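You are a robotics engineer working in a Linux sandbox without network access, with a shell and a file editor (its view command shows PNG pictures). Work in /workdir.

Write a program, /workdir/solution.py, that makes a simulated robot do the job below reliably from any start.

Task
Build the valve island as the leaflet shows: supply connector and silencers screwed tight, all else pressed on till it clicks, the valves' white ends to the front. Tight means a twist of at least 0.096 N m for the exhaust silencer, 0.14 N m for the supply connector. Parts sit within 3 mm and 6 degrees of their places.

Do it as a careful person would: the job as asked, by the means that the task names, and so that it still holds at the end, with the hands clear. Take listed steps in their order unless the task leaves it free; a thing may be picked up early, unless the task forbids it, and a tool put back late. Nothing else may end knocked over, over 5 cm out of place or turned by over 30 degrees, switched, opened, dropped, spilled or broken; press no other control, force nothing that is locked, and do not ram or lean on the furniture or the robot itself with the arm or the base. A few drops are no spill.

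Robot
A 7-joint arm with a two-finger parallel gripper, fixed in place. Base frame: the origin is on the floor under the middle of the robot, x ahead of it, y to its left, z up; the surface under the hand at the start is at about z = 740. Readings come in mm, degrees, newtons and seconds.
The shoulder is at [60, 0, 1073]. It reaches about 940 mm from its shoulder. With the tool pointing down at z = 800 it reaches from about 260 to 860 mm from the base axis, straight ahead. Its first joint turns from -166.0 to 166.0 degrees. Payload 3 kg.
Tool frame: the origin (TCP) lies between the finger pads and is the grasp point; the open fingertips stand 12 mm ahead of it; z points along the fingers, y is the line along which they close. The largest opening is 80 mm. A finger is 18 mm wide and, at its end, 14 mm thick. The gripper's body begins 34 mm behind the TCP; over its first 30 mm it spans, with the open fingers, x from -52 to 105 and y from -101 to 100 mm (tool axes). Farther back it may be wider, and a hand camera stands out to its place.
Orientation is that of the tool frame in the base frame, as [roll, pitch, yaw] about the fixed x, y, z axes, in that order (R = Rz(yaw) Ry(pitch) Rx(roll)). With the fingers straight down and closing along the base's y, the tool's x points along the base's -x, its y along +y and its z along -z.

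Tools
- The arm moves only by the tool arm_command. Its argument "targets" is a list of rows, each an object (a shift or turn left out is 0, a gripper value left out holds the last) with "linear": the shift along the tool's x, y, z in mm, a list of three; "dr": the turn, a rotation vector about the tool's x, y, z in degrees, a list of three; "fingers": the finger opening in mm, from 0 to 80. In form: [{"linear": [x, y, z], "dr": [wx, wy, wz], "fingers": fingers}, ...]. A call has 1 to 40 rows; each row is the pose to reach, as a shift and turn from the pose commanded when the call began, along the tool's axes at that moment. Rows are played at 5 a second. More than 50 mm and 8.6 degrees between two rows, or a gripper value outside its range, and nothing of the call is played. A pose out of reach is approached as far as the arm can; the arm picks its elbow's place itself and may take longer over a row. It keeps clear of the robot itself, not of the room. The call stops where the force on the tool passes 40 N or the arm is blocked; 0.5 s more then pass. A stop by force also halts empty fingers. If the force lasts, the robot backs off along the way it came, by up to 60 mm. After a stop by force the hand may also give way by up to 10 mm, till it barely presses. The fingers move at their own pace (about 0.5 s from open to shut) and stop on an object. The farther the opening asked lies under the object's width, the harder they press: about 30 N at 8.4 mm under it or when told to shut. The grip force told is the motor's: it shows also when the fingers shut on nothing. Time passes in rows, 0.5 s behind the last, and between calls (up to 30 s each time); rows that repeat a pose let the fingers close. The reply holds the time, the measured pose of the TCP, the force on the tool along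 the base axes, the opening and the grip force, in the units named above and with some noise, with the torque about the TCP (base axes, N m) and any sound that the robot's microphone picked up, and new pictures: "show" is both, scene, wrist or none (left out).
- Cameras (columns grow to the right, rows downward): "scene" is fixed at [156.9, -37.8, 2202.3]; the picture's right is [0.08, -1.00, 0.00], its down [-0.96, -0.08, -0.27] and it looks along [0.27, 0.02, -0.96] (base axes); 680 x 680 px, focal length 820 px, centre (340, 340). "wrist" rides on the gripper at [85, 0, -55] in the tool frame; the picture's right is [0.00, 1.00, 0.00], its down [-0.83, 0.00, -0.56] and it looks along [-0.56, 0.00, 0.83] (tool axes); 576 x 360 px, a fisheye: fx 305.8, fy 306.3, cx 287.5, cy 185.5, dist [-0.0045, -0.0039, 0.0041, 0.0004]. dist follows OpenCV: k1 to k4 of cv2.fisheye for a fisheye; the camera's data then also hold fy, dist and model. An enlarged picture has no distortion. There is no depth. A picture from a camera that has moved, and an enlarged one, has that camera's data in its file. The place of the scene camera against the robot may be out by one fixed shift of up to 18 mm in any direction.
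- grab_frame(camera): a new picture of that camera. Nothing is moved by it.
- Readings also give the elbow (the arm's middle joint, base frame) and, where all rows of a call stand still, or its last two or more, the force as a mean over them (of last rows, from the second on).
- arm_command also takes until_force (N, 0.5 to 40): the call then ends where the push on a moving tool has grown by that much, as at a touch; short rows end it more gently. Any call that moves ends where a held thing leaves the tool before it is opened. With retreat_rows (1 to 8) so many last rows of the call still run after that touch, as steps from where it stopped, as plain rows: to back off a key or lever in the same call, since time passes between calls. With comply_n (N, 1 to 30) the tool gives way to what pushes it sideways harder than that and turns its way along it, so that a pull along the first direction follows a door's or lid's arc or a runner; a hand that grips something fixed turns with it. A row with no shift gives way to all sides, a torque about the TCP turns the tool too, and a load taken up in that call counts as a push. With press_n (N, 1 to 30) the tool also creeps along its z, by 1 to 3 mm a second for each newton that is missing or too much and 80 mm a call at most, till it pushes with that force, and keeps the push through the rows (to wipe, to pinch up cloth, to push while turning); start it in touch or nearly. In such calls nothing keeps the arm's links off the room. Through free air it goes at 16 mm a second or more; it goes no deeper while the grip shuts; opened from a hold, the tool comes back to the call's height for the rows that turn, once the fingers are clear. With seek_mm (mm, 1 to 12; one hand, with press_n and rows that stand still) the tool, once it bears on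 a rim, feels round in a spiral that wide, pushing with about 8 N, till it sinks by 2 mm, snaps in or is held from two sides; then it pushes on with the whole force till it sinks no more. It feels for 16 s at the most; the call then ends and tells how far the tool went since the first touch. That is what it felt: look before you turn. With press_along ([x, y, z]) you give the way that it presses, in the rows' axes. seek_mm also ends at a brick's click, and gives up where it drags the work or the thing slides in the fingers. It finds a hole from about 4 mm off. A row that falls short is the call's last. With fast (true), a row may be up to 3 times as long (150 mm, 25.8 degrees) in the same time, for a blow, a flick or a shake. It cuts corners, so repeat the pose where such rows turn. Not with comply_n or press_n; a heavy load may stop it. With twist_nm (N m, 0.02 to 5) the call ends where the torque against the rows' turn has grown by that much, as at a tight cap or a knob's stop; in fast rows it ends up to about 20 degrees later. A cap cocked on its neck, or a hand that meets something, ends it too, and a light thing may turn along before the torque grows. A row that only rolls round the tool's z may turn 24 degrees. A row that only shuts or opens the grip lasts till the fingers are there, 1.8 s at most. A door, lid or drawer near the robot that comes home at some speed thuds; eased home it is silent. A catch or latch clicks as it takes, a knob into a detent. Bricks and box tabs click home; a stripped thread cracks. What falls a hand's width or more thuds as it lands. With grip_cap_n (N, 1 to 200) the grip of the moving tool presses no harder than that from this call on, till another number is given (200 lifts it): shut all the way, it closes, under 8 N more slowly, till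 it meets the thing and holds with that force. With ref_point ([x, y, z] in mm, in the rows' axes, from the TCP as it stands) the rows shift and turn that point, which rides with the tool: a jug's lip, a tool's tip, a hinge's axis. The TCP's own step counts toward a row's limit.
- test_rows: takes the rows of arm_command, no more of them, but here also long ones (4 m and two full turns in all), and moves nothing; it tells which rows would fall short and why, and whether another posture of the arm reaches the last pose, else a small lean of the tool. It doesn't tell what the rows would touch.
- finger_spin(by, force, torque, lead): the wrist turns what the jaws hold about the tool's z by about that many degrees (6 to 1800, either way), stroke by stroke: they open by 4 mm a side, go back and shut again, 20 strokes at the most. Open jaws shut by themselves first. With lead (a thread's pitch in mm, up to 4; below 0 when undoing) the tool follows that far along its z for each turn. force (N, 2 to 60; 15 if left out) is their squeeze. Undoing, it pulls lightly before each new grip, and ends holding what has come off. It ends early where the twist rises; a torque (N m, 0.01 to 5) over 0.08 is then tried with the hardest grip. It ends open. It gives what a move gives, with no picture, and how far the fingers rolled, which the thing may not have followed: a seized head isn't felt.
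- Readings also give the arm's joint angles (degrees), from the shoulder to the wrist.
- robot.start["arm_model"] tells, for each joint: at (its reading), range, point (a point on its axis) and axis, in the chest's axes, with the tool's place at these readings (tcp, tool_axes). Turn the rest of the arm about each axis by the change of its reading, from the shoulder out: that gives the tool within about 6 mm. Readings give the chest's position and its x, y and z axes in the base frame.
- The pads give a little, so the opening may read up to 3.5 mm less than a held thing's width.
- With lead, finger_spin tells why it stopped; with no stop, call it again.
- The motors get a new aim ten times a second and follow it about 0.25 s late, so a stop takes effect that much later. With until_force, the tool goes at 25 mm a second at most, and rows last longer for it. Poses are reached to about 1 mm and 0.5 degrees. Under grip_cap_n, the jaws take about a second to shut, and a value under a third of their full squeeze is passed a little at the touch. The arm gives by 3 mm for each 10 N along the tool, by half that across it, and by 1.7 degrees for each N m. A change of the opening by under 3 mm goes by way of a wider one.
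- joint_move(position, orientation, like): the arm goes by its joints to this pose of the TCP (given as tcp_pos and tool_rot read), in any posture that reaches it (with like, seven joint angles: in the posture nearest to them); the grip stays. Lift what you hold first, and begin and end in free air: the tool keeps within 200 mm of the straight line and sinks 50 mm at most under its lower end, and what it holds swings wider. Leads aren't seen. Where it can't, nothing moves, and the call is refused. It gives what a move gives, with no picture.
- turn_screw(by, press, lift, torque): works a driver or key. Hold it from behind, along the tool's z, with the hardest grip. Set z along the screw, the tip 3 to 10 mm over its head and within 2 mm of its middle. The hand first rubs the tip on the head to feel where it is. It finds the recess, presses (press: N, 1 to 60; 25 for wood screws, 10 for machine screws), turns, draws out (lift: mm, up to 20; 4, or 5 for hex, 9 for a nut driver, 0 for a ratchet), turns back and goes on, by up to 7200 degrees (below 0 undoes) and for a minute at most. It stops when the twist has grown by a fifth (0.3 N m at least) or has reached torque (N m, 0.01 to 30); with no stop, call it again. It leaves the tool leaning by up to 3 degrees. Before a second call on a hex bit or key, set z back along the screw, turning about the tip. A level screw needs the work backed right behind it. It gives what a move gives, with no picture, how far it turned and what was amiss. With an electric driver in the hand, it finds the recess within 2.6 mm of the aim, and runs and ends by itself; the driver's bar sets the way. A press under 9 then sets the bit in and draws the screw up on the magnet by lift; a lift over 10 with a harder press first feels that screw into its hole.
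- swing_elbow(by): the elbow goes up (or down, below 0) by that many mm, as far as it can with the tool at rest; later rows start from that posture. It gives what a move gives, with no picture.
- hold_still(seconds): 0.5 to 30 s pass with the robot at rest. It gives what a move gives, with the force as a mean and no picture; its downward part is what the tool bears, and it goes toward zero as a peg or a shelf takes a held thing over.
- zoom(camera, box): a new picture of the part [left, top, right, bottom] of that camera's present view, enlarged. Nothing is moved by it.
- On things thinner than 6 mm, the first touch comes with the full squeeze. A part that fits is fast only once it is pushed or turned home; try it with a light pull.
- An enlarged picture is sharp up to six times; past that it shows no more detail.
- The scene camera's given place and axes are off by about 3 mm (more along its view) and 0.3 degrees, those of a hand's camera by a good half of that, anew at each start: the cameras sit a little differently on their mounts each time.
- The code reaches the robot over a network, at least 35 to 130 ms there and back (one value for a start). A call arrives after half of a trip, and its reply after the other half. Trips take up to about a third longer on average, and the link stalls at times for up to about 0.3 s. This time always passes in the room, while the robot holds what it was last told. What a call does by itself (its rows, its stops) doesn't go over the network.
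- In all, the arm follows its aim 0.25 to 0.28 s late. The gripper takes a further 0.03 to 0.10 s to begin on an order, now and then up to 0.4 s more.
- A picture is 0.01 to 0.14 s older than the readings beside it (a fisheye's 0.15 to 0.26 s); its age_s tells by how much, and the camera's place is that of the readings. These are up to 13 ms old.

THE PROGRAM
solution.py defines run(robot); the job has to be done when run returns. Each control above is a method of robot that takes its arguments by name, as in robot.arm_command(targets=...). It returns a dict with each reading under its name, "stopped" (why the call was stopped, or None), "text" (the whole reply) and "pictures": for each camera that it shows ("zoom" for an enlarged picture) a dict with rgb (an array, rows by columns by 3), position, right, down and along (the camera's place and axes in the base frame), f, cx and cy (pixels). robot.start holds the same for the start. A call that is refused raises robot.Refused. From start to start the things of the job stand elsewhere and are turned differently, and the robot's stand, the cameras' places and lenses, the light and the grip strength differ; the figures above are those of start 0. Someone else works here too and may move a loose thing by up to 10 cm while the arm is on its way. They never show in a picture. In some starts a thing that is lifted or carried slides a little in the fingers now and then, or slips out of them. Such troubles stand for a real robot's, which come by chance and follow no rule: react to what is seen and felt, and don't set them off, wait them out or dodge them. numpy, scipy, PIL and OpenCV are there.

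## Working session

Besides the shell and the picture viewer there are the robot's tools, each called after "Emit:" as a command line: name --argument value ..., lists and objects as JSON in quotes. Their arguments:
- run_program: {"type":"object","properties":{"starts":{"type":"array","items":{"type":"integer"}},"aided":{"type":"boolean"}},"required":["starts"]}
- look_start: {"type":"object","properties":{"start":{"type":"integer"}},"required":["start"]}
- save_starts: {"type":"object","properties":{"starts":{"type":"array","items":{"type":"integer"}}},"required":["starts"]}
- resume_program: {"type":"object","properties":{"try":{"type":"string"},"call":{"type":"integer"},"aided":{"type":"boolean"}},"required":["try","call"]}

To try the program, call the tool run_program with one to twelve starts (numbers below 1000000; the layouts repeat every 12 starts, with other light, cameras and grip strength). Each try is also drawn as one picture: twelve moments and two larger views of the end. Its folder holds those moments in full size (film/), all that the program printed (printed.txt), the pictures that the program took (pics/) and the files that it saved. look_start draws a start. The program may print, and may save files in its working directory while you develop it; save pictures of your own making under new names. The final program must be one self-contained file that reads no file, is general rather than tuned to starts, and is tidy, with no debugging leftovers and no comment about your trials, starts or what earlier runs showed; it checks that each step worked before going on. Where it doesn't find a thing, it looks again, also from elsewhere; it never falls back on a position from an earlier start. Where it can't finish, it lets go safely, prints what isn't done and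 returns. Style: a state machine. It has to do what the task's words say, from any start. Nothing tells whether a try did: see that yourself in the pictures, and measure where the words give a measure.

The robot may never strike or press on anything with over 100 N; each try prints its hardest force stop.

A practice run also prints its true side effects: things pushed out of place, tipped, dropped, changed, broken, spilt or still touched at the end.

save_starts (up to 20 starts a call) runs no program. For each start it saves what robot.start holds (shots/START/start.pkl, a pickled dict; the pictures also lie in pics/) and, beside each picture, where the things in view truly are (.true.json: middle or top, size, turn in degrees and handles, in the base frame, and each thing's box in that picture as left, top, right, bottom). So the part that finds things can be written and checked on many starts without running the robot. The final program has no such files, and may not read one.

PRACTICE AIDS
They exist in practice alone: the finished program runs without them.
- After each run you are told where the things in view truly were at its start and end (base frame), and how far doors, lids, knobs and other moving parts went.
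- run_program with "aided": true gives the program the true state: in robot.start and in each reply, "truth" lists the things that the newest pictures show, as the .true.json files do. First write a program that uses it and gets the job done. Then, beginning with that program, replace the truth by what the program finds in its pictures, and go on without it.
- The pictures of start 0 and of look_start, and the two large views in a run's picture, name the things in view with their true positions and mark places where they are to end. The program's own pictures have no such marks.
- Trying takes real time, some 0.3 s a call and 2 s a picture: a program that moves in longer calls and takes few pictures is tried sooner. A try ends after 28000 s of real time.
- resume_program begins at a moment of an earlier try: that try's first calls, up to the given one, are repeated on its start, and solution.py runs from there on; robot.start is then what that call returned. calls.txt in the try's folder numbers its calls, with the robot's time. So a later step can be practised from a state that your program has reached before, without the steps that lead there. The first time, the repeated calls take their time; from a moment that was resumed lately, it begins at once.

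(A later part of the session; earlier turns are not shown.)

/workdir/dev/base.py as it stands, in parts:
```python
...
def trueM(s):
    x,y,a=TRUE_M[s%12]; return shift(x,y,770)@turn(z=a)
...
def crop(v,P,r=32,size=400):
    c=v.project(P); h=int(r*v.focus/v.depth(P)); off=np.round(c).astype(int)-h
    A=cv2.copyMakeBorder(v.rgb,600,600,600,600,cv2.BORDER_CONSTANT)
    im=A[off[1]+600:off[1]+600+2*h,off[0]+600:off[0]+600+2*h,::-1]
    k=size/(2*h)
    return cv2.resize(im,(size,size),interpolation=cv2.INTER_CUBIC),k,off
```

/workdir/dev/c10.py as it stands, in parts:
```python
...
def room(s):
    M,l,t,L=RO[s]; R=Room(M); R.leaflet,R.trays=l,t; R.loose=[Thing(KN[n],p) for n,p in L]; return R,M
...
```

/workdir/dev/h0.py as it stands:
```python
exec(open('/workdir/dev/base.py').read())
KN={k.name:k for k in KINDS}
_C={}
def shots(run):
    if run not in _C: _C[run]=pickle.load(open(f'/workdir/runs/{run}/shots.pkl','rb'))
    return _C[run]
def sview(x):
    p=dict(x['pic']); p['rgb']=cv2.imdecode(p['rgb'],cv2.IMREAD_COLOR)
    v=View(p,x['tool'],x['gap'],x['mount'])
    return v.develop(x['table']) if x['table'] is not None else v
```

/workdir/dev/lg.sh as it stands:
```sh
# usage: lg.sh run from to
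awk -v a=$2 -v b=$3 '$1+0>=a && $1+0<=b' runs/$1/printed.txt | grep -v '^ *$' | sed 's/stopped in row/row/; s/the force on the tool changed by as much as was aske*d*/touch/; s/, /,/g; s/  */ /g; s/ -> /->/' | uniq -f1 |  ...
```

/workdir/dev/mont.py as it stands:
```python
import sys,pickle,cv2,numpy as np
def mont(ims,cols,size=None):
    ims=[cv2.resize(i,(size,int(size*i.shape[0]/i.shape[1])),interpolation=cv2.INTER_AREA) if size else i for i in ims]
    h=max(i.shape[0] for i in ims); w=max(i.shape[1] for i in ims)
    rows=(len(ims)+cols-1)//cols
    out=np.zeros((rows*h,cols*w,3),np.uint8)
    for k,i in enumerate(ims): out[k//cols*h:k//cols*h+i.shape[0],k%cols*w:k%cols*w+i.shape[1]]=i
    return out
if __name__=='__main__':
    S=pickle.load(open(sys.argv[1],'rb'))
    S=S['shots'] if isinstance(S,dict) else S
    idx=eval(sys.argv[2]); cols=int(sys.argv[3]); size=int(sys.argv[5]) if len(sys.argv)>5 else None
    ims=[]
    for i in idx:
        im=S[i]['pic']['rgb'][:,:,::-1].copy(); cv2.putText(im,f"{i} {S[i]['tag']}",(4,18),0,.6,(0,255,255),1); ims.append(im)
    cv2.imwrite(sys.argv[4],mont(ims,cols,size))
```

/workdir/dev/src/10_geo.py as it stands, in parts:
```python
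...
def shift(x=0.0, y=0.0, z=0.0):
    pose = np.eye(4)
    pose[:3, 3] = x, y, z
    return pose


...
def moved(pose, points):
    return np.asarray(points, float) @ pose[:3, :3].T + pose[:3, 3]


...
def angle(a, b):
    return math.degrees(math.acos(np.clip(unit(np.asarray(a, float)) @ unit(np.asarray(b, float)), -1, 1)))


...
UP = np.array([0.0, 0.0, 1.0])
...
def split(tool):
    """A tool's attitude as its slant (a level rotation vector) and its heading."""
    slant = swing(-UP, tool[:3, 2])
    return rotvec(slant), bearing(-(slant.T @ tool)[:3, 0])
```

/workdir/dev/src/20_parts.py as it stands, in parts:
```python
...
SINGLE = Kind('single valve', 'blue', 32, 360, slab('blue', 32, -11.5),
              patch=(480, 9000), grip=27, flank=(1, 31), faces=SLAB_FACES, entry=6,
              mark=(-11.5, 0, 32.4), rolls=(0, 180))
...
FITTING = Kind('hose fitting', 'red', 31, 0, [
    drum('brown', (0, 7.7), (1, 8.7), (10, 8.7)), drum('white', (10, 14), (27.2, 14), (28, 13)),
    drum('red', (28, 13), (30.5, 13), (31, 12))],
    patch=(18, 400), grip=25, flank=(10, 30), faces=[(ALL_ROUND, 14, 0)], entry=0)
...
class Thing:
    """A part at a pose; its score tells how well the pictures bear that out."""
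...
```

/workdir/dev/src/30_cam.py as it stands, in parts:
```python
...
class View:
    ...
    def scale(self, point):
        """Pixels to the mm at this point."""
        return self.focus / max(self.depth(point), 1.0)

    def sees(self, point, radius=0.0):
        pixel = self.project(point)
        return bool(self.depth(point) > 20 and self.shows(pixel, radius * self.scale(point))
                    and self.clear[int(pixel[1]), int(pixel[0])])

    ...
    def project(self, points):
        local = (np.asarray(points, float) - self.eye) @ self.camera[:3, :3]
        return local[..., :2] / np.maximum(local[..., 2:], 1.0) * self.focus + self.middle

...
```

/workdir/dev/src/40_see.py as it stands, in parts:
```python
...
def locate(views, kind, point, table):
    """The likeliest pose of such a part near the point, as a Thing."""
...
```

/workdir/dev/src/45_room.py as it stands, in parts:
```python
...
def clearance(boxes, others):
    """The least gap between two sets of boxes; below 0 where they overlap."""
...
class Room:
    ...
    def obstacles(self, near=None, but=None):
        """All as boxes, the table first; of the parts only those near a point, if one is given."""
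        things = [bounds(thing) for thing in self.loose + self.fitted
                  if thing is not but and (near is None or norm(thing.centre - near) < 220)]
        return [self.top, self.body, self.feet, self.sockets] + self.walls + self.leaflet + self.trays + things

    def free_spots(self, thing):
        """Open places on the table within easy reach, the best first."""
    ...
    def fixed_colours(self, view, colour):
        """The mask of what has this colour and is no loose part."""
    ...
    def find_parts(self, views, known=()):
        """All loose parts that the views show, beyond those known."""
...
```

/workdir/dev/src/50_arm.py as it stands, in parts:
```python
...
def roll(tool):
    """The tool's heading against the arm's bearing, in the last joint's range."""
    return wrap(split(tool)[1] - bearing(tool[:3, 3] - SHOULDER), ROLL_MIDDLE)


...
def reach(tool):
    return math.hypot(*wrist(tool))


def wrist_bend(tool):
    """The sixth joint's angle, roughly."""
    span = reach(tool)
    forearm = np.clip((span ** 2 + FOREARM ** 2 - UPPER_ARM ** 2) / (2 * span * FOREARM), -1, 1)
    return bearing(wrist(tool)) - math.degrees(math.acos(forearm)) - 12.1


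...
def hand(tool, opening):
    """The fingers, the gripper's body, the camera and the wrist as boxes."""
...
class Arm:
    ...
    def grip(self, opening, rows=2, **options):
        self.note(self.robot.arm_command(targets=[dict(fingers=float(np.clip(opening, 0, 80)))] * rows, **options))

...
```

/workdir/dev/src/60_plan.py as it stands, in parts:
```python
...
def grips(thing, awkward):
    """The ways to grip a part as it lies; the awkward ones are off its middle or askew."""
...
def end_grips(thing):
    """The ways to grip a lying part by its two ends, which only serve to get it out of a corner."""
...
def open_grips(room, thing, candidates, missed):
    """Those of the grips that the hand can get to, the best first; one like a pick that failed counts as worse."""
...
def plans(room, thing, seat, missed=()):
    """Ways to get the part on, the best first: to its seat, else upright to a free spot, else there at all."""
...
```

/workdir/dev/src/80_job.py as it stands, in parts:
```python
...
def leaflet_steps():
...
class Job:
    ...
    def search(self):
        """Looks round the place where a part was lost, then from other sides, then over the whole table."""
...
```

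```bash
cd /workdir; python3 - <<'EOF'
exec(open('/workdir/dev/base.py').read())
import re
for s in (55,56,59,53,58):
    M=trueM(s); L=open(f'runs/017_start{s}/printed.txt').read().split('\n')
    for i,l in enumerate(L):
        if 'search -> survey' in l:
            j=max(k for k in range(i) if 'DROP' in L[k]); p=[eval(re.search(r'\| p (\[.*?\])',x)[1]) for x in L[j:j+3] if '| p ' in x][0]
            ex=[x for x in L[:j] if 'examine ->' in x][-1]
            print(s,L[j].strip(),'at',moved(inv(M),p).round(),'from',ex[30:80])
EOF
sh dev/lg.sh 017_start53 2200 2226 200; sh dev/lg.sh 017_start53 2318 2360 260;  sh dev/lg.sh 017_start54 405 530 200
```

```text
55 105 DROP at row 10 of 21 at [-217. -242.   85.] from (0.5s #20) [-219.8, -240.2, -18.5] tilt 90 s0.66 e
56 430 DROP at row 8 of 22 at [-190. -290.   86.] from (0.5s #38) [-198.8, -290.9, -20.0] tilt 91 s0.76 e
59 161 DROP at row 9 of 16 at [-200. -221.   84.] from (0.6s #32) [-169.3, -292.8, -19.4] tilt 90 s0.70 e
53 791 DROP at row 8 of 14 at [-180.  172.   63.] from .6s #74) [-2.3, 204.9, -14.0] tilt 88 s0.91 err[0.
53 973 DROP at row 4 of 9 at [-180.  165.   45.] from .4s #115) [-144.6, 165.5, -6.0] tilt 90 s0.91 err[
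58 1108 DROP at row 12 of 18 at [ 14. -19.  89.] from .4s #127) [-143.5, 276.2, -13.0] tilt 0 s0.84 err[
 2203 line_up->True (0.1s #314) off [-0.55,0.32,11.58] rot [0.3,0.4,-0.1] F [0.0,-0.3,-1.5] gap 12.7
 2206 > arm_ {'until_force': 12} | row 13: touch; the commanded pose now lies on the r | snap | p [544.3,-94.0,788.8] F [0.5,-0.5,1.5] T [0.08,0.0,0.0] gap 12.7 
 2206 sink->(0.0s #314) off [0.04,0.07,0.28] rot [-0.0,0.2,-0.1] F [0.5,-0.5,1.5] gap 12.7
 2209 press->confirm (0.1s #314) 
 2210 confirm->next_step (0.1s #315) done True err[0.0,-0.1,0.0] dyaw 0.0 tilt 0.0/0
 2210 next_step->examine (0.0s #315) === hose fitting station 5 try 1 J[-18.0,18.0,7.0,138.0,-5.0,24.0,-7.0]
 2217 examine->choose_grip (0.4s #317) [-14.5,-188.6,-23.0] tilt 90 s0.89 err[-0.3,0.3,0.5] dyaw 0.0 tilt 90.0/90 loose 1
 2217 choose_grip->drag (0.6s #317) 
 2217 drag->next_step (0.1s #317) 
 2217 next_step->examine (0.0s #317) === hose fitting station 5 try 2 J[-25.0,22.0,-1.0,122.0,0.0,37.0,-0.0]
 2222 examine->choose_grip (0.5s #319) [-14.7,-188.5,-23.0] tilt 90 s0.86 err[-0.6,0.4,0.5] dyaw 0.0 tilt 90.0/90 loose 1
 2222 choose_grip->drag (1.0s #319) 
 2222 drag->next_step (0.1s #319) 
 2222 next_step->examine (0.0s #319) === hose fitting station 5 try 3 J[-29.0,21.0,4.0,122.0,-2.0,36.0,-28.0]
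 2318 examine->choose_grip (0.6s #349) [-14.6,-188.7,-23.0] tilt 90 s0.81 err[-0.4,0.2,0.5] dyaw 0.0 tilt 90.0/90 loose 1
 2318 choose_grip->drag (1.2s #349) 
 2318 drag->next_step (0.1s #349) 
 2318 next_step->examine (0.0s #349) === hose fitting station 5 try 18 J[-35.0,21.0,9.0,122.0,-6.0,37.0,-55.0]
 2326 examine->choose_grip (0.8s #351) [-14.1,-188.2,-23.0] tilt 90 s0.80 err[0.1,0.7,0.5] dyaw 0.0 tilt 90.0/90 loose 1
 2326 choose_grip->drag (0.8s #351) 
 2336 > arm_ {'until_force': 3} | row 7: touch; the commanded pose now lies on the ro | | p [578.7,-248.6,766.2] F [0.3,0.0,-0.5] T [0.0,-0.01,-0.02] gap 0.0 
 2339 > arm_ {'press_n': 4} | | | p [613.2,-248.8,767.3] F [0.0,0.4,-0.4] T [-0.01,0.02,0.02] gap 0.0 
 2340 drag->next_step (0.2s #351) 
 2340 next_step->examine (0.0s #351) === hose fitting station 5 try 19 J[-14.0,34.0,-10.0,114.0,10.0,33.0,59.0]
 2345 examine->choose_grip (1.0s #353) [-0.5,-185.5,-23.0] tilt 90 s0.83 err[-0.3,0.5,0.5] dyaw 0.0 tilt 90.0/90 loose 1
 2345 choose_grip->drag (0.8s #353) 
 2355 > arm_ {'until_force': 3} | row 8: touch; the commanded pose now lies on the ro | | p [585.9,-244.8,765.8] F [-0.3,-0.4,0.8] T [0.01,-0.04,0.02] gap 0.0 
 2357 > arm_ {'press_n': 4} | row 8: the force on the tool passed its limit at 40 N (the readings are from after the stop); the c | | p [597.6,-245.1,768.3] F [0.5,-0.5,1.7] T [0.04,0.04,0.02] gap 0.0 
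 2358 drag->next_step (0.1s #353) 
 2358 next_step->examine (0.0s #353) === hose fitting station 5 try 20 J[-15.0,32.0,-9.0,118.0,10.0,31.0,59.0]
 411 > fing {'by': 360,'force': 15,'torque': 0.14,'lead': 1.5} | the twist at the wrist rose to the torque asked for | | p [564.4,378.0,794.8] F [-0.3,-0.1,0.0] T [-0.01,-0.01,0.02] gap 28.6 38.0
 414 screw->confirm (0.1s #33) 
 415 confirm->next_step (0.1s #34) done True err[0.2,-0.5,-0.3] dyaw 0.0 tilt 0.0/0
 415 next_step->examine (0.0s #34) === exhaust silencer the front exhaust port try 1 J[26.0,34.0,12.0,110.0,-12.0,37.0,-17.0]
 421 examine->choose_grip (1.0s #36) [19.7,-172.7,-19.7] tilt 82 s0.79 err[-0.3,0.3,-0.5] dyaw 0.0 tilt 81.6/81 loose 14
 421 choose_grip->drag (0.9s #36) 
 421 drag->next_step (0.0s #36) 
 421 next_step->examine (0.0s #36) === exhaust silencer the front exhaust port try 2 J[21.0,30.0,12.0,108.0,-9.0,43.0,-24.0]
 428 examine->choose_grip (1.0s #38) [19.7,-172.7,-20.1] tilt 83 s0.78 err[-0.3,0.3,-0.9] dyaw 0.0 tilt 82.5/81 loose 14
 428 choose_grip->drag (0.9s #38) 
 428 drag->next_step (0.0s #38) 
 428 next_step->examine (0.0s #38) === exhaust silencer the front exhaust port try 3 J[25.0,30.0,7.0,108.0,-6.0,43.0,3.0]
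 434 examine->choose_grip (0.8s #40) [19.8,-172.9,-20.3] tilt 81 s0.78 err[-0.1,0.3,-1.1] dyaw 0.0 tilt 81.3/81 loose 14
 434 choose_grip->drag (1.0s #40) 
 434 drag->next_step (0.0s #40) 
 434 next_step->examine (0.0s #40) === exhaust silencer the front exhaust port try 4 J[15.0,30.0,18.0,109.0,-14.0,43.0,-51.0]
 441 examine->choose_grip (0.9s #42) [19.6,-172.9,-19.8] tilt 82 s0.78 err[-0.2,0.2,-0.6] dyaw 0.0 tilt 81.8/81 loose 14
 441 choose_grip->drag (1.2s #42) 
 452 > arm_ {'until_force': 3} | row 7: touch; the commanded pose now lies on the ro | | p [593.8,334.8,774.0] F [-0.2,-0.5,0.3] T [0.01,0.0,-0.02] gap 0.0 
 456 > arm_ {'press_n': 4} | | | p [611.1,364.4,770.0] F [-0.6,-0.3,3.1] T [-0.07,-0.04,-0.05] gap 0.0 
 458 drag->next_step (0.1s #42) 
 458 next_step->examine (0.0s #42) === exhaust silencer the front exhaust port try 5 J[37.0,40.0,-4.0,101.0,4.0,39.0,61.0]
 462 examine->choose_grip (0.7s #44) [39.9,-174.3,-21.0] tilt 90 s0.78 err[0.2,-0.5,0.2] dyaw 0.0 tilt 90.0/90 loose 14
 462 choose_grip->drag (1.3s #44) 
 472 > arm_ {'until_force': 3} | row 8: touch; the commanded pose now lies on the ro | | p [610.9,353.2,770.1] F [-0.5,-0.3,0.3] T [-0.02,0.03,0.01] gap 0.0 
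 476 > arm_ {'press_n': 4} | | | p [627.9,383.1,770.3] F [-0.2,-1.3,5.8] T [-0.1,0.03,0.0] gap 0.0 
 477 drag->next_step (0.2s #44) 
 477 next_step->examine (0.0s #44) === exhaust silencer the front exhaust port try 6 J[37.0,44.0,-4.0,94.0,4.0,41.0,62.0]
 481 examine->choose_grip (0.9s #46) [67.7,-170.4,-21.0] tilt 90 s0.79 err[0.1,-0.1,0.2] dyaw 0.0 tilt 90.0/90 loose 14
 481 choose_grip->drag (1.2s #46) 
 492 > arm_ {'until_force': 3} | row 7: touch; the commanded pose now lies on the ro | | p [624.5,369.5,770.3] F [-0.2,0.2,0.9] T [0.03,-0.01,-0.03] gap 0.0 
 496 > arm_ {'press_n': 4} | | | p [642.1,399.6,770.0] F [-0.7,-0.2,4.0] T [-0.04,-0.03,0.0] gap 0.0 
 497 drag->next_step (0.4s #46) 
 497 next_step->examine (0.0s #46) === exhaust silencer the front exhaust port try 7 J[37.0,48.0,-4.0,87.0,4.0,45.0,62.0]
 503 examine->choose_grip (0.6s #48) [96.4,-163.7,-21.0] tilt 90 s0.79 err[0.6,-0.1,0.2] dyaw 0.0 tilt 90.0/90 loose 14
 503 choose_grip->pick (2.3s #48) cost 7.8 seated False w 18 open 29.0 rel 34.0 at [-0.0,10.2,34.0] lean 90 roll 11/71 reach 612/333
 514 feel_hold->(0.1s #50) held c[-11.63,-0.0,10.65] r[0.0,0.1,-0.0] s1.00 true-in-tool [-12.1,-0.2,10.6] tilt 90 gap 16.2
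 516 pick->carry (0.2s #50) 
 520 carry->set_down (0.0s #50) 
 525 > arm_ {'until_force': 3} | row 8: touch; the commanded pose now lies on the ro | | p [394.5,225.4,759.7] F [-0.5,-0.3,0.2] T [0.02,0.03,0.0] gap 16.2 
 525 sink->(0.0s #50) off [-0.49,-0.16,-0.19] rot [-0.1,0.1,0.0] F [-0.5,-0.3,0.2] gap 16.2
 527 set_down->examine (0.0s #50) 
```

View /workdir/runs/017_start59/film.png

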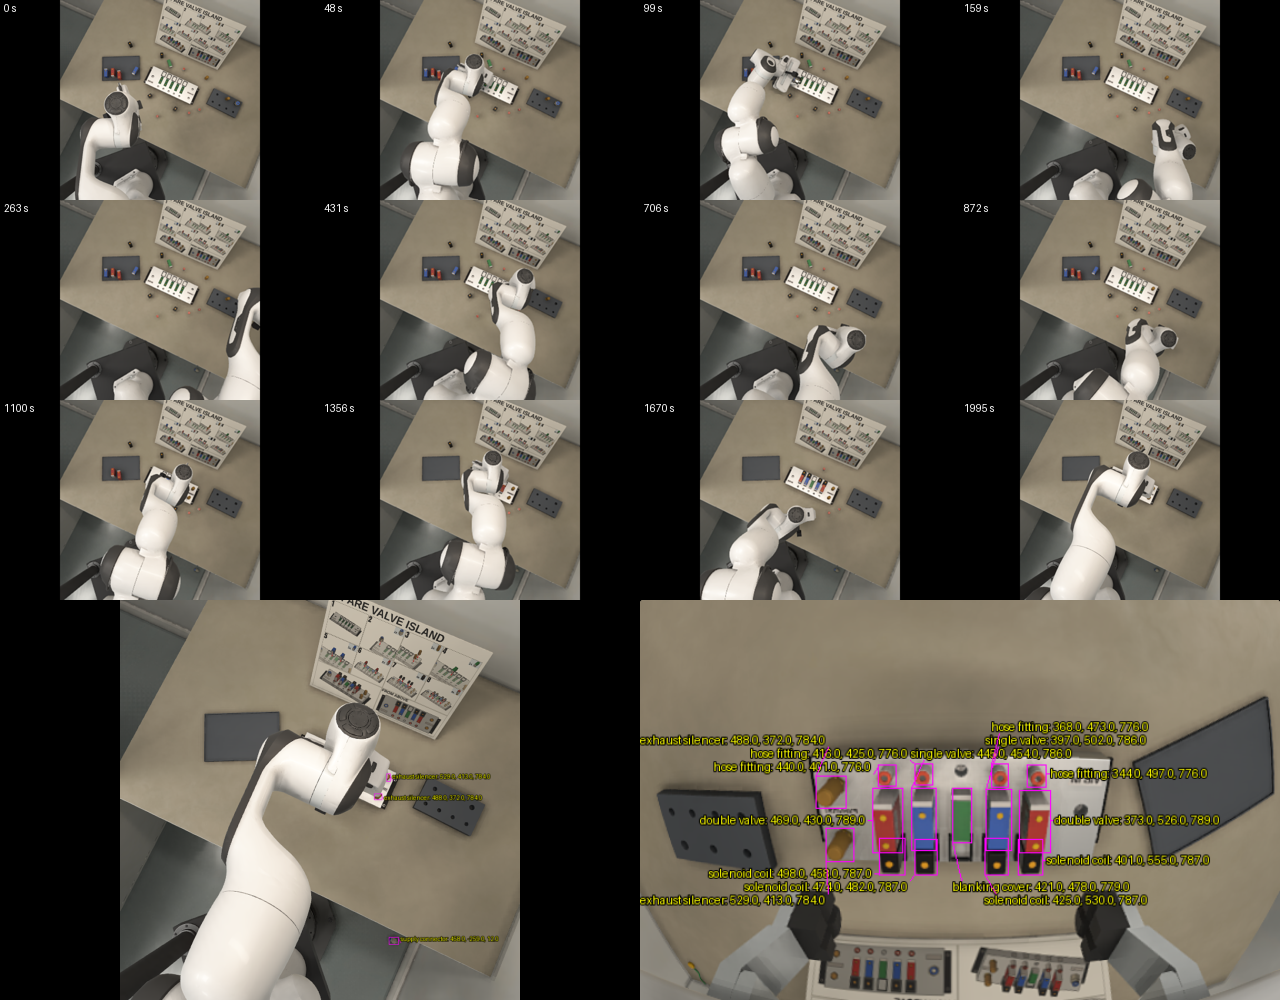

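```bash
cd /workdir; cat > dev/n1.py <<'EOF'
exec(open('/workdir/dev/c10.py').read().split("if __name__")[0])
exec(open('/workdir/dev/h0.py').read().split('\n',1)[1])
def case(s,i,run='017'):
    R,M=room(12+s%12); x=shots(f'{run}_start{s}')[i]; R.loose=[]
    for st in leaflet_steps():
        if st.kind.name==x['kind'] and st.kind is not FITTING: break
        R.fitted.append(Thing(st.kind,M@shift(*st.foot)))
    return R,M,Thing(KN[x['kind']],x['thing'])
def why(R,M,th):
    print(th.kind.name,moved(inv(M),th.centre).round(),'axis',(inv(M)@th.pose)[:3,2].round(2),'x',(inv(M)@th.pose)[:3,0].round(2))
    names=['top','body','feet','sock','w','w','w','leaf']+['tray%d'%k for k in range(len(R.trays))]
    ob=R.obstacles(th.centre,th)
    for nm,G in (('norm',list(grips(th,True))),('end',list(end_grips(th)))):
        rows=[]
        for g in G:
            t=th.pose@g.hold; H=hand(t,g.width+g.skew+7); c=clearance(H,ob)
            rows.append((round(c,1),round(reach(t)),round(roll(t)),round(wrist_bend(t)),round(angle(t[:3,2],-UP)),H))
        rows.sort(key=lambda r:-r[0])
        print(' ',nm,len(G))
        for r in rows[:3]:
            k=int(np.argmin([clearance(r[5],[o]) for o in ob])); h=int(np.argmin([clearance([b],[ob[k]]) for b in r[5]]))
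            print('    ',r[:5],names[k] if k<len(names) else 'part','hand',h)
    for b in R.trays:
        if norm(b.pose[:3,3]-th.centre)<200: print('  tray',moved(inv(M),b.corners)[::2].round()[:,:2].tolist(),b.half[2]*2)
if __name__=='__main__':
    for s,i in eval(sys.argv[1]): why(*case(s,i))
EOF
for s in 49 50 52 55; do grep -B1 -A3 'choose_grip -> drag' runs/017_start$s/printed.txt | grep -E 'examine ->|press_n' | cut -c1-150; echo; done; python3 dev/n1.py "[(53,318),(54,37)]"
```

```text
  1092    > arm_ {'press_n': 4} |  |  | p [675.3, 343.2, 775.3] F [-0.8, 1.8, 4.8] T [0.02, 0.06, -0.04] gap 0.2 
  1121    > arm_ {'press_n': 4} |  |  | p [675.5, 320.7, 775.2] F [-0.1, 1.3, 2.5] T [0.04, -0.03, 0.02] gap 0.3 
  1149    > arm_ {'press_n': 4} |  |  | p [678.2, 299.0, 775.3] F [-0.1, 3.2, 5.1] T [0.06, 0.0, -0.01] gap 0.0 

  1581 examine -> choose_grip (1.1s #187) [71.4, -156.6, -23.0] tilt 90 s0.78 err[0.3, -0.2, 0.3] dyaw 0.0 tilt 90.0/90 loose 2
  1593    > arm_ {'press_n': 4} |  |  | p [682.7, 434.5, 756.1] F [-0.2, 0.0, -0.2] T [0.03, 0.01, -0.05] gap 0.0 
  1622 examine -> choose_grip (1.4s #195) [70.8, -156.0, -23.0] tilt 90 s0.79 err[-0.6, -0.1, 0.3] dyaw 0.0 tilt 90.0/90 loose 2
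  1637    > arm_ {'press_n': 4} |  |  | p [682.5, 435.5, 758.0] F [-0.1, 0.0, -0.6] T [-0.07, 0.03, -0.01] gap 0.2 
  1666 examine -> choose_grip (1.2s #203) [73.6, -153.4, -23.0] tilt 90 s0.85 err[-0.4, -0.3, 0.3] dyaw 0.0 tilt 90.0/90 loose 3
  1681    > arm_ {'press_n': 4} |  |  | p [669.9, 452.2, 766.1] F [-0.2, -0.4, 0.8] T [-0.01, 0.01, 0.01] gap 0.0 


  1563 examine -> choose_grip (1.4s #241) [42.4, -113.6, -5.2] tilt 90 s0.49 err[-28.3, -33.6, 18.0] dyaw 0.0 tilt 90.0/90 loose 2
  1576 examine -> choose_grip (1.0s #243) [42.4, -113.4, -5.6] tilt 90 s0.49 err[-28.4, -33.5, 17.6] dyaw 0.0 tilt 90.0/90 loose 3

hose fitting [ -14. -189.  -23.] axis [ 0.86 -0.5  -0.  ] x [ 0.5   0.86 -0.  ]
  norm 294
     (-14.1, 461, 176, 8, 10) part hand 4
     (-14.1, 461, -4, 8, 10) part hand 4
     (-14.6, 537, 176, 40, 10) part hand 4
  end 84
     (-7.8, 512, -95, 33, 45) tray5 hand 2
     (-7.9, 499, -95, 27, 30) tray5 hand 2
     (-8.4, 493, -95, 24, 15) tray5 hand 2
  tray [[46.0, -391.0], [-62.0, -383.0], [59.0, -204.0], [-48.0, -196.0]] 18.0
exhaust silencer [  20. -173.  -20.] axis [-0.89  0.42  0.15] x [-0.43 -0.9   0.  ]
  norm 802
     (-9.0, 532, -13, 27, 2) body hand 2
     (-9.0, 532, 167, 27, 2) body hand 0
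     (-9.2, 503, -13, 12, 12) tray5 hand 0
  end 84
     (-9.9, 570, -106, 39, 46) tray5 hand 3
     (-10.0, 581, 77, 44, 8) tray5 hand 0
     (-10.0, 581, 77, 44, 8) tray5 hand 0
  tray [[-35.0, -375.0], [-42.0, -188.0], [75.0, -370.0], [68.0, -184.0]] 18.0
```

```bash
cd /workdir; sh dev/lg.sh 017_start52 590 700 210 | cut -c1-210; echo; sh dev/lg.sh 017_start55 1005 1052 230
```

```text
 592 search->next_step (2.4s #50) 
 592 next_step->examine (0.0s #50) === single valve station 2 try 2 J[10.0,7.0,-5.0,127.0,-10.0,57.0,-34.0]
 600 examine->read_mark (1.8s #52) [-24.1,51.7,13.1] tilt 81 s0.66 err[-0.9,-0.3,-0.5] dyaw -162.0 tilt 80.6/105 loose 12
 606 read_mark->choose_grip (0.2s #53) tilt 99 err[-0.9,-0.3,-0.5] dyaw -162.0 tilt 99.4/105
 606 choose_grip->next_step (1.7s #53) 
 606 next_step->examine (0.0s #53) === single valve station 2 try 3 J[-11.0,15.0,16.0,129.0,-7.0,38.0,-175.0]
 617 examine->read_mark (0.6s #55) [-15.8,392.4,-9.8] tilt 0 s0.98 err[0.7,0.4,-0.4] dyaw 0.2 tilt 0.0/0 loose 12
 617 read_mark->choose_grip (0.0s #55) tilt 0 err[0.7,0.4,-0.4] dyaw 0.2 tilt 0.0/0
 617 choose_grip->pick (0.3s #55) cost 18.7 seated True w 18 open 25.0 rel 30 at [0.0,0.0,33.0] lean 20 roll 143/-2 reach 616/388
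 628 feel_hold->(0.1s #57) held c[5.65,0.0,14.73] r[-0.0,-0.1,0.0] s1.00 true-in-tool [4.9,0.3,14.6] tilt 0 gap 17.5
 629 pick->carry (0.2s #57) 
 637 carry->press (0.0s #57) 
 637 follow_slide->True (0.1s #58) same held c[5.65,0.0,14.73] r[-0.0,-0.1,0.0] s1.00 true-in-tool [4.9,0.1,14.9] tilt 0 ownTilt 0 gap 17.5
 640 > arm_ {'until_force': 6} | row 3: touch; the commanded pose now lies on the ro | | p [586.6,22.7,826.5] F [1.2,-0.1,0.7] T [-0.01,0.0,-0.01] gap 17.5 
 642 follow_slide->True (0.1s #59) same held c[5.65,0.0,14.73] r[-0.0,-0.1,0.0] s1.00 true-in-tool [4.5,-0.1,14.8] tilt 1 ownTilt 0 gap 17.5
 645 > arm_ {'until_force': 6} | row 3: touch; the commanded pose now lies on the ro | | p [587.6,24.1,827.2] F [-0.1,-0.7,1.6] T [0.02,0.02,-0.04] gap 17.5 
 647 line_up->False (0.2s #59) off [0.31,1.13,54.83] rot [-0.1,-0.1,-0.1] F [0.3,0.2,-0.8] gap 17.5
 647 press->recover (0.2s #59) 
 649 recover->carry (0.2s #59) 
 653 carry->set_down (0.0s #59) 
 658 > arm_ {'until_force': 3} | row 7: touch; the commanded pose now lies on the ro | | p [427.5,-310.5,771.7] F [-1.2,0.4,-0.5] T [0.01,0.0,0.01] gap 17.5 
 658 sink->(0.0s #59) off [0.39,-0.43,-0.47] rot [-0.2,-0.3,-0.0] F [-1.2,0.4,-0.5] gap 17.5
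 660 set_down->examine (0.0s #59) 
 668 examine->read_mark (0.5s #61) [-159.7,-299.2,-14.0] tilt 0 s0.91 err[0.2,0.5,0.4] dyaw -0.1 tilt 0.0/0 loose 12
 668 read_mark->choose_grip (0.0s #61) tilt 0 err[0.2,0.5,0.4] dyaw -0.1 tilt 0.0/0
 668 choose_grip->pick (0.3s #61) cost 14.1 seated True w 18 open 34.0 rel 30 at [0.0,0.0,33.0] lean 20 roll 70/-2 reach 389/388
 678 feel_hold->(0.1s #63) held c[5.48,0.01,16.4] r[-0.0,-0.0,0.0] s1.00 true-in-tool [5.7,0.4,16.7] tilt 0 gap 17.6
 679 pick->carry (0.3s #63) 
 683 carry->press (0.0s #63) 
 683 follow_slide->True (0.1s #64) same held c[5.48,0.01,16.4] r[-0.0,-0.0,0.0] s1.00 true-in-tool [5.2,0.1,16.8] tilt 0 ownTilt 0 gap 17.6
 687 > arm_ {'until_force': 6} | row 3: touch; the commanded pose now lies on the ro | | p [587.2,22.0,829.0] F [-0.3,-0.9,2.3] T [0.0,0.05,-0.02] gap 17.6 
 689 follow_slide->True (0.1s #65) same held c[5.48,0.01,16.4] r[-0.0,-0.0,0.0] s1.00 true-in-tool [5.0,0.5,16.7] tilt 0 ownTilt 0 gap 17.6
 692 > arm_ {'until_force': 6} | row 2: touch; the commanded pose now lies on the ro | | p [585.8,24.0,829.1] F [0.8,-0.1,1.0] T [0.05,0.04,-0.01] gap 17.6 
 694 line_up->False (0.2s #65) off [-1.0,0.89,54.82] rot [0.0,-0.0,0.1] F [-0.5,-0.7,-1.3] gap 17.6
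 694 press->recover (0.2s #65) 
 696 recover->carry (0.1s #65) 
 700 carry->set_down (0.0s #65) 

 1008 feel_hold->(0.1s #167) held c[0.32,-0.0,13.02] r[0.0,-0.2,0.0] s1.00 true-in-tool [0.7,1.5,15.8] tilt 0 gap 50.4
 1009 pick->carry (0.2s #167) 
 1016 carry->press (0.0s #167) 
 1016 follow_slide->True (0.1s #168) SLID held c[0.28,-0.0,16.02] r[0.0,-0.2,0.0] s1.00 true-in-tool [0.3,1.9,15.9] tilt 12 ownTilt 1 gap 50.1
 1022 > arm_ {'until_force': 6} | row 2: touch; the commanded pose now lies on the ro | | p [575.3,394.4,815.3] F [-1.2,0.0,0.3] T [-0.01,0.06,-0.01] gap 49.7 
 1024 follow_slide->True (0.1s #169) SLID held c[0.25,-0.0,33.52] r[0.0,-0.2,0.0] s1.00 true-in-tool [-0.1,1.7,16.0] tilt 10 ownTilt 0 gap 49.7
 1029 line_up->True (0.2s #169) off [-0.38,-0.95,7.28] rot [-0.1,0.1,0.0] F [0.1,-0.3,-0.5] gap 49.7
 1032 sink->(0.0s #169) off [-0.38,0.61,-2.92] rot [-0.1,0.1,0.0] F [-0.8,0.5,-0.2] gap 49.7
 1049 > arm_ {'press_n': 18,'seek_mm': 3} | | | p [573.8,396.5,814.6] F [-1.9,-2.3,7.8] T [-0.2,0.13,0.02] gap 47.8 
 1049 feel_in->(0.0s #169) off [-0.04,2.73,-8.12] rot [-0.1,0.2,-0.5] F [-0.2,-0.4,7.1] gap 47.8
 1049 press->recover (0.2s #169) 
 1051 recover->carry (0.2s #169) 
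```

```bash
cd /workdir; sh dev/lg.sh 017_start55 975 1009 230; grep -h 'feel_hold' runs/017_*/printed.txt runs/014_*/printed.txt | awk '{print int($NF)}' | sort -n | uniq -c | tr '\n' ';'; grep -h -B1 'choose_grip -> drag' runs/017_start49/printed.txt | head -3 | cut -c1-150;  grep -h -B2 'choose_grip -> drag' runs/017_start49/printed.txt | head -1 | cut -c1-150; python3 dev/n1.py "[(52,52),(50,186)]"
```

```text
 978 > arm_ {} | left the tool (test) | | p [509.0,452.1,854.5] F [-0.7,-0.1,-0.2] T [-0.01,-0.06,0.01] gap 0.1 
 978 carry->recover (0.0s #161) 
 978 recover->let_go (0.0s #161) 
 981 let_go->search (0.0s #161) 
 989 search->next_step (1.9s #163) 
 989 next_step->examine (0.0s #163) === double valve station 5 try 2 J[3.0,35.0,51.0,100.0,-37.0,73.0,-18.0]
 997 examine->read_mark (1.7s #165) [6.7,123.3,21.7] tilt 13 s0.61 err[4.9,7.7,2.9] dyaw -179.0 tilt 12.5/0 loose 11
 997 read_mark->choose_grip (0.0s #165) tilt 13 err[4.9,7.7,2.9] dyaw -179.0 tilt 12.5/0
 997 choose_grip->pick (0.2s #165) cost 2.5 seated True w 48 open 64.0 rel 60 at [0.0,0.0,32.0] lean 0 roll 90/-82 reach 532/565
 1008 feel_hold->(0.1s #167) held c[0.32,-0.0,13.02] r[0.0,-0.2,0.0] s1.00 true-in-tool [0.7,1.5,15.8] tilt 0 gap 50.4
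 1009 pick->carry (0.2s #167) 
     68 12;     74 13;     24 16;    230 17;      2 18;      4 22;     33 23;     12 25;     22 26;      2 28;      2 30;      1 31;      2 39;      1 46;    148 47;     10 48;      1 50;  1075 read_mark -> choose_grip (0.1s #122) tilt 86 err[0.8, 0.6, -1.3] dyaw 78.5 tilt 86.1/90
  1075 choose_grip -> drag (4.6s #122) 
--
  1070 examine -> read_mark (0.6s #121) [89.0, 338.9, -17.5] tilt 86 s0.75 err[0.8, 0.6, -1.3] dyaw 78.5 tilt 86.1/90 loose 5
single valve [-24.  52.  14.] axis [0.94 0.31 0.16] x [ 0.31 -0.95  0.07]
  norm 936
     (5.3, 406, 13, 7, 10) part hand 0
     (5.3, 406, 193, 7, 10) part hand 2
     (5.1, 407, 13, 6, 10) body hand 2
  end 84
     (-0.8, 392, -78, 3, 31) body hand 0
     (-0.8, 391, -79, 4, 31) body hand 0
     (-0.8, 391, -79, 4, 31) body hand 0
  tray [[91.0, 193.0], [-62.0, 193.0], [92.0, 200.0], [-62.0, 200.0]] 8.0
hose fitting [  71. -157.  -23.] axis [-0.99 -0.14  0.  ] x [ 0.14 -0.99  0.  ]
  norm 296
     (-2.1, 719, 18, 88, 20) body hand 2
     (-2.1, 719, 198, 88, 20) body hand 0
     (-3.3, 756, 18, 100, 30) body hand 2
  end 84
     (-1.5, 666, 108, 54, 15) feet hand 2
     (-1.5, 666, -72, 54, 15) feet hand 0
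     (-2.2, 689, 108, 67, 30) feet hand 2
  tray [[51.0, -380.0], [-52.0, -379.0], [51.0, -194.0], [-52.0, -194.0]] 18.0
```

```bash
cd /workdir; grep -h -E 'examine -> (choose|read)' runs/017_*/printed.txt | python3 -c "
import sys,re
import numpy as np
n=0
for l in sys.stdin:
    m=re.search(r'err(\[.*?\]) dyaw (\S+) tilt (\S+)/(\S+)',l)
    if not m: continue
    n+=1; e=np.array(eval(m[1])); dt=abs(float(m[3])-float(m[4]))
    if np.linalg.norm(e)>2.2 or min(dt,abs(dt-90),abs(dt-180),abs(float(m[3])+float(m[4])-180))>6: print(l.strip()[:140])
print(n)"; grep -h 'read_mark ->' runs/017_*/printed.txt | python3 -c "
import sys,re
n=0
for l in sys.stdin:
    m=re.search(r'tilt (\S+)/(\S+)',l)
    if not m: continue
    n+=1
    if abs(float(m[1])-float(m[2]))>15: print(l.strip()[:140])
print(n)"
```

```text
1022 examine -> read_mark (0.5s #112) [89.8, 340.3, -17.5] tilt 86 s0.74 err[1.5, 2.0, -1.3] dyaw -28.6 tilt 86.2/90 loose 6
1127 examine -> read_mark (0.6s #127) [90.7, 292.3, -17.6] tilt 93 s0.67 err[2.4, 2.0, -1.4] dyaw -25.1 tilt 92.8/90 loose 5
667 examine -> read_mark (0.5s #60) [-11.8, 439.9, -6.6] tilt 3 s0.90 err[-0.4, -1.0, 2.8] dyaw -0.1 tilt 2.8/0 loose 11
567 examine -> read_mark (0.5s #46) [-23.4, 217.0, -5.3] tilt 4 s0.82 err[0.4, -1.0, 2.1] dyaw -1.4 tilt 4.4/4 loose 12
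1473 examine -> read_mark (0.9s #203) [23.9, 247.8, -18.9] tilt 94 s0.68 err[1.6, -0.3, -2.4] dyaw 76.9 tilt 93.7/90 loose 6
1695 examine -> read_mark (0.8s #241) [5.1, 295.6, -18.7] tilt 87 s0.72 err[2.8, -1.5, -2.2] dyaw -63.0 tilt 86.6/90 loose 5
568 examine -> choose_grip (0.4s #56) [-178.0, -201.1, -10.5] tilt 0 s0.85 err[0.9, 0.6, -2.3] dyaw 0.0 tilt 0.0/0 loose 14
997 examine -> read_mark (1.7s #165) [6.7, 123.3, 21.7] tilt 13 s0.61 err[4.9, 7.7, 2.9] dyaw -179.0 tilt 12.5/0 loose 11
1478 examine -> choose_grip (1.1s #227) [44.0, -115.2, 3.7] tilt 90 s0.49 err[-26.1, -33.6, 26.9] dyaw 0.0 tilt 90.0/90 loose 4
1563 examine -> choose_grip (1.4s #241) [42.4, -113.6, -5.2] tilt 90 s0.49 err[-28.3, -33.6, 18.0] dyaw 0.0 tilt 90.0/90 loose 2
1576 examine -> choose_grip (1.0s #243) [42.4, -113.4, -5.6] tilt 90 s0.49 err[-28.4, -33.5, 17.6] dyaw 0.0 tilt 90.0/90 loose 3
627 examine -> read_mark (1.8s #52) [-7.2, 331.7, 13.9] tilt 84 s0.57 err[1.2, 0.3, -3.7] dyaw -2.5 tilt 84.4/59 loose 11
646 examine -> read_mark (1.6s #56) [-8.8, 331.6, 16.1] tilt 100 s0.62 err[0.2, -0.9, -1.5] dyaw -0.0 tilt 99.7/59 loose 11
800 examine -> choose_grip (0.6s #150) [-295.3, -324.4, -21.0] tilt 90 s0.73 err[7.4, 2.9, 0.4] dyaw 0.0 tilt 90.0/90 loose 14
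1519 examine -> read_mark (0.9s #246) [-157.9, 101.5, -20.7] tilt 90 s0.89 err[1.1, 0.1, -2.3] dyaw -45.3 tilt 90.0/90 loose 5
472
632 read_mark -> choose_grip (0.2s #53) tilt 96 err[1.2, 0.3, -3.7] dyaw -2.5 tilt 95.6/59
649 read_mark -> choose_grip (0.2s #57) tilt 80 err[0.2, -0.9, -1.5] dyaw -0.0 tilt 80.3/59
173
```

```bash
cd /workdir; cat > /tmp/t.py <<'EOF'
exec(open('/workdir/dev/n1.py').read().split("if __name__=='__main__':\n    for s,i")[0])
S=shots('017_start52')
for i in (50,51,52,53): print(i,S[i]['tag'],round(S[i]['t']))
R,M,th=case(52,52)
for t in th.twins:
    P=list(plans(R,t,M@shift(0,34,0))); print(round(t.tilt),len(P),[(round(p.cost,1),p.grip.width) for p in P[:3]], len(list(grips(t,True))), len(open_grips(R,t,grips(t,True),())))
    G=open_grips(R,t,grips(t,True),())
    print([(g.width,round(g.skew),g.hold[:3,3].round().tolist(),g.hold[:3,1].round(2).tolist()) for g in G[:4]], len(R.free_spots(t)))
EOF
python3 /tmp/t.py
```

```text
50 examine 597
51 examine 600
52 read_mark 606
53 examine 614
81 112 [(np.float64(13.1), 48), (np.float64(13.1), 48), (np.float64(13.1), 48)] 936 158
[(48, 0, [-0.0, -6.0, 28.0], [-1.0, 0.0, 0.0]), (48, 0, [-0.0, -3.0, 27.0], [-1.0, 0.0, 0.0]), (48, 0, [-0.0, -6.0, 28.0], [-1.0, 0.0, 0.0]), (48, 0, [-0.0, -6.0, 28.0], [-1.0, 0.0, 0.0])] 12
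99 40 [(20.0, 48), (20.1, 48), (20.4, 48)] 930 2
[(48, 0, [0.0, 8.0, 13.0], [-1.0, 0.0, 0.0]), (48, 0, [0.0, 8.0, 13.0], [1.0, -0.0, 0.0])] 12
```

```bash
cd /workdir; sh dev/lg.sh 017_start58 1108 1215 170 | grep -v '> arm'; sh dev/lg.sh 017_start53 795 895 170 | grep -v '> arm';  sh dev/lg.sh 017_start53 1000 1070 170 | grep -v '> arm'; grep -h 'recover ->' -B3 runs/017_start5[067]/printed.txt | grep -v test | grep -E '> arm|feel_hold' | cut -c1-250 | head -20
```

```text
 1108 pick->carry (0.1s #129) 
 1108 DROP at row 12 of 18
 1113 carry->recover (0.0s #129) 
 1113 recover->let_go (0.0s #129) 
 1116 let_go->search (0.0s #129) 
 1130 search->survey (1.6s #133) 
 1154 survey->take_stock (0.8s #143) 
 1154 take_stock->next_step (4.9s #143) sole0.84 hose0.49 hose0.52 hose0.57 hose0.58 n=5
 1154 next_step->examine (0.0s #143) === solenoid coil station 5 try 5 J[30.0,50.0,-25.0,59.0,0.0,82.0,-68.0]
 1166 examine->read_mark (0.6s #145) [-227.2,144.1,-18.0] tilt 90 s0.77 err[0.6,0.1,0.4] dyaw -66.0 tilt 90.0/90 loose 5
 1170 read_mark->choose_grip (0.1s #146) tilt 90 err[0.6,0.1,0.4] dyaw -66.0 tilt 90.0/90
 1170 choose_grip->pick (0.5s #146) cost 10.2 seated False w 18 open 34.0 rel 34.0 at [-10.1,0.0,32.0] lean 60 roll 187/96 reach 501/461
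 1179 feel_hold->(0.1s #148) held c[-8.26,0.0,16.31] r[-0.0,-0.1,0.0] s1.00 true-in-tool [-8.3,-0.1,16.6] tilt 90 gap 17.4
 1180 pick->carry (0.1s #148) 
 1186 carry->set_down (0.0s #148) 
 1191 sink->(0.0s #148) off [-0.2,-0.59,-0.01] rot [0.1,-0.0,0.0] F [-0.2,-0.5,0.9] gap 17.4
 1194 set_down->examine (0.0s #148) 
 1203 examine->read_mark (0.4s #150) [-180.4,159.3,-13.0] tilt 0 s0.96 err[-0.1,-0.1,0.4] dyaw 1.7 tilt 0.0/0 loose 5
 1203 read_mark->choose_grip (0.0s #150) tilt 0 err[-0.1,-0.1,0.4] dyaw 1.7 tilt 0.0/0
 1203 choose_grip->pick (0.3s #150) cost 6.1 seated True w 18 open 34.0 rel 19.7 at [0.0,0.0,32.0] lean 0 roll 98/3 reach 424/600
 1213 feel_hold->(0.1s #152) held c[-0.36,-0.02,14.86] r[0.0,-0.5,-0.0] s1.00 true-in-tool [0.3,0.1,15.4] tilt 0 gap 17.5
 1215 pick->carry (0.2s #152) 
 796 carry->recover (0.0s #77) 
 796 recover->let_go (0.0s #77) 
 799 let_go->search (0.0s #77) 
 814 search->survey (1.0s #81) 
 838 survey->take_stock (0.9s #91) 
 838 take_stock->next_step (8.2s #91) doub0.99 doub0.97 sole0.90 sole0.84 sole0.84 sole0.96 hose0.68 hose0.62 hose0.70 hose0.69 n=10
 838 next_step->survey (0.0s #91) === single valve station 4 try 7 J[-23.0,52.0,-31.0,58.0,4.0,79.0,-80.0]
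 870 survey->take_stock (0.7s #101) 
 870 take_stock->next_step (6.2s #101) doub0.96 doub0.87 sing0.88 sole0.50 sole0.80 sole1.02 sole0.85 sole0.93 hose0.63 hose0.77 hose0.70 hose0.73 n=12
 870 next_step->examine (0.0s #101) === single valve station 4 try 8 J[-30.0,45.0,-14.0,58.0,9.0,86.0,-7.0]
 882 examine->read_mark (1.6s #103) [-139.1,191.7,-6.1] tilt 90 s0.88 err[-0.3,-0.5,0.4] dyaw 70.2 tilt 90.0/90 loose 12
 885 read_mark->choose_grip (0.1s #104) tilt 90 err[-0.3,-0.5,0.4] dyaw 70.2 tilt 90.0/90
 885 choose_grip->pick (4.3s #104) cost 6.8 seated False w 18 open 34.0 rel 34.0 at [-6.0,0.0,27.0] lean 90 roll 50/75 reach 328/286
 1013 survey->take_stock (0.5s #130) 
 1013 take_stock->next_step (4.6s #130) doub0.96 doub0.91 sing0.76 sole0.96 sole1.06 sole0.69 sole0.87 hose0.68 hose0.62 hose0.77 hose0.72 n=11
 1013 next_step->examine (0.0s #130) === single valve station 4 try 13 J[-19.0,37.0,-28.0,78.0,14.0,72.0,-47.0]
 1025 examine->read_mark (1.5s #132) [-167.1,165.0,-6.0] tilt 90 s0.89 err[-0.3,-0.3,0.5] dyaw 78.6 tilt 90.0/90 loose 11
 1028 read_mark->choose_grip (0.1s #133) tilt 90 err[-0.3,-0.3,0.5] dyaw 78.6 tilt 90.0/90
 1028 choose_grip->pick (0.5s #133) cost 10.4 seated False w 18 open 34.0 rel 34.0 at [0.0,0.0,31.0] lean 60 roll 81/101 reach 307/337
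 1037 feel_hold->(0.1s #135) held c[-13.7,-0.02,7.47] r[0.0,0.3,-0.0] s1.00 true-in-tool [-13.6,-0.4,7.7] tilt 90 gap 17.5
 1038 pick->carry (0.1s #135) 
 1043 carry->set_down (0.0s #135) 
 1048 sink->(0.0s #135) off [-0.19,0.12,-0.29] rot [0.3,0.1,-0.2] F [0.3,-0.3,0.5] gap 17.5
 1051 set_down->examine (0.0s #135) 
 1060 examine->read_mark (0.4s #137) [-179.7,179.6,-14.0] tilt 0 s1.00 err[0.1,-0.6,0.5] dyaw 0.3 tilt 0.0/0 loose 11
 1060 read_mark->choose_grip (0.0s #137) tilt 0 err[0.1,-0.6,0.5] dyaw 0.3 tilt 0.0/0
 1060 choose_grip->pick (0.2s #137) cost 0.9 seated True w 48 open 64.0 rel 60 at [0.0,0.0,27.0] lean 0 roll 11/100 reach 295/452
 1068 feel_hold->(0.1s #139) held c[-0.36,-0.08,11.41] r[0.1,0.3,0.0] s1.00 true-in-tool [0.2,-0.3,11.8] tilt 0 gap 47.3
 1070 pick->carry (0.2s #139) 
 1070 DROP at row 6 of 15
    82    > arm_ {} | stopped in row 21: the held thing left the tool; the commanded pose is now the measured one |  | p [405.6, 565.6, 844.4] F [-0.4, 0.3, -0.1] T [0.05, 0.02, -0.03] gap 0.0 
   818    > arm_ {} | stopped in row 18: the held thing left the tool; the commanded pose is now the measured one |  | p [246.1, 468.7, 807.4] F [0.3, 0.1, -0.5] T [-0.03, -0.03, 0.0] gap 0.0 
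   947    > arm_ {} | stopped in row 18: the held thing left the tool; the commanded pose is now the measured one | thud | p [270.7, 444.1, 789.5] F [0.7, -0.5, 0.3] T [0.05, 0.0, 0.04] gap 0.0 
  1288    > arm_ {} | stopped in row 8: the held thing left the tool; the commanded pose is now the measured one |  | p [294.8, 578.2, 854.5] F [0.5, -0.2, 0.5] T [0.06, 0.11, -0.02] gap 0.0 
   644    > arm_ {} | stopped in row 24: the held thing left the tool; the commanded pose is now the measured one |  | p [467.0, 238.7, 796.5] F [0.0, 1.1, 0.0] T [-0.01, -0.02, -0.01] gap 0.0 
   732    > arm_ {} | stopped in row 10: the held thing left the tool; the commanded pose is now the measured one | thud | p [555.7, 396.3, 855.5] F [0.3, 1.0, -1.2] T [-0.13, 0.05, -0.01] gap 0.1 
  1150    > arm_ {} | stopped in row 11: the held thing left the tool; the commanded pose is now the measured one | thud | p [379.7, 467.8, 855.1] F [3.6, -1.8, 0.9] T [0.13, 0.21, 0.01] gap 0.0 
  1589    > arm_ {} | stopped in row 11: the held thing left the tool; the commanded pose is now the measured one |  | p [609.7, 356.7, 856.6] F [-0.6, -0.1, -0.6] T [-0.04, -0.02, 0.01] gap 0.0 
  2083    > arm_ {} | stopped in row 14: the held thing left the tool; the commanded pose is now the measured one | thud | p [458.6, 242.1, 854.3] F [0.1, 0.2, -1.4] T [-0.05, 0.05, 0.02] gap 0.1 
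```

```bash
cd /workdir; cat > /tmp/t.py <<'EOF'
exec(open('/workdir/dev/n1.py').read().split("if __name__=='__main__':\n    for s,i")[0])
S=shots('017_start53'); R,M,th=case(53,103); P=th.centre; ims=[]
for i in range(77,81):
    v=sview(S[i]); im,k,off=crop(v,P,60,300); ims.append(im)
    m=np.uint8(v.colour['blue']>0.5)*v.clear; f=R.fixed_colours(v,'blue'); p=v.project(P).astype(int)
    print(i,S[i]['tag'],v.sees(P,12),p,m[p[1]-20:p[1]+20,p[0]-20:p[0]+20].sum(),f[p[1],p[0]],round(v.scale(P),2))
V=[sview(S[i]) for i in range(77,81)]
t=locate(V[:2],SINGLE,P,R.table); print(t.score,t.tilt)
print([(t.kind.name,round(t.score,2),moved(inv(M),t.centre).round()) for t in R.find_parts(V[:2])])
cv2.imwrite('v/t.png',np.hstack(ims))
EOF
python3 /tmp/t.py
```

```text
77 search True [310 347] 603 0 1.26
78 search True [244 337] 320 0 1.27
79 search True [275 362] 194 0 1.52
80 search True [224 278] 0 0 1.55
0.8963536258974023 90.00005792931299
[('double valve', np.float64(1.01), array([  1., 312.,  -6.])), ('double valve', np.float64(0.95), array([-16., 351.,  -6.])), ('single valve', np.float64(0.66), array([35., 12., -8.])), ('solenoid coil', np.float64(1.04), array([-103.,   48.,  -13.])), ('solenoid coil', np.float64(1.06), array([-131.,  319.,  -13.])), ('solenoid coil', np.float64(1.02), array([ 29., 225., -13.])), ('solenoid coil', np.float64(0.99), array([111., 147., -13.])), ('hose fitting', np.float64(0.8), array([-129.,  -26.,  -15.]))]
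```

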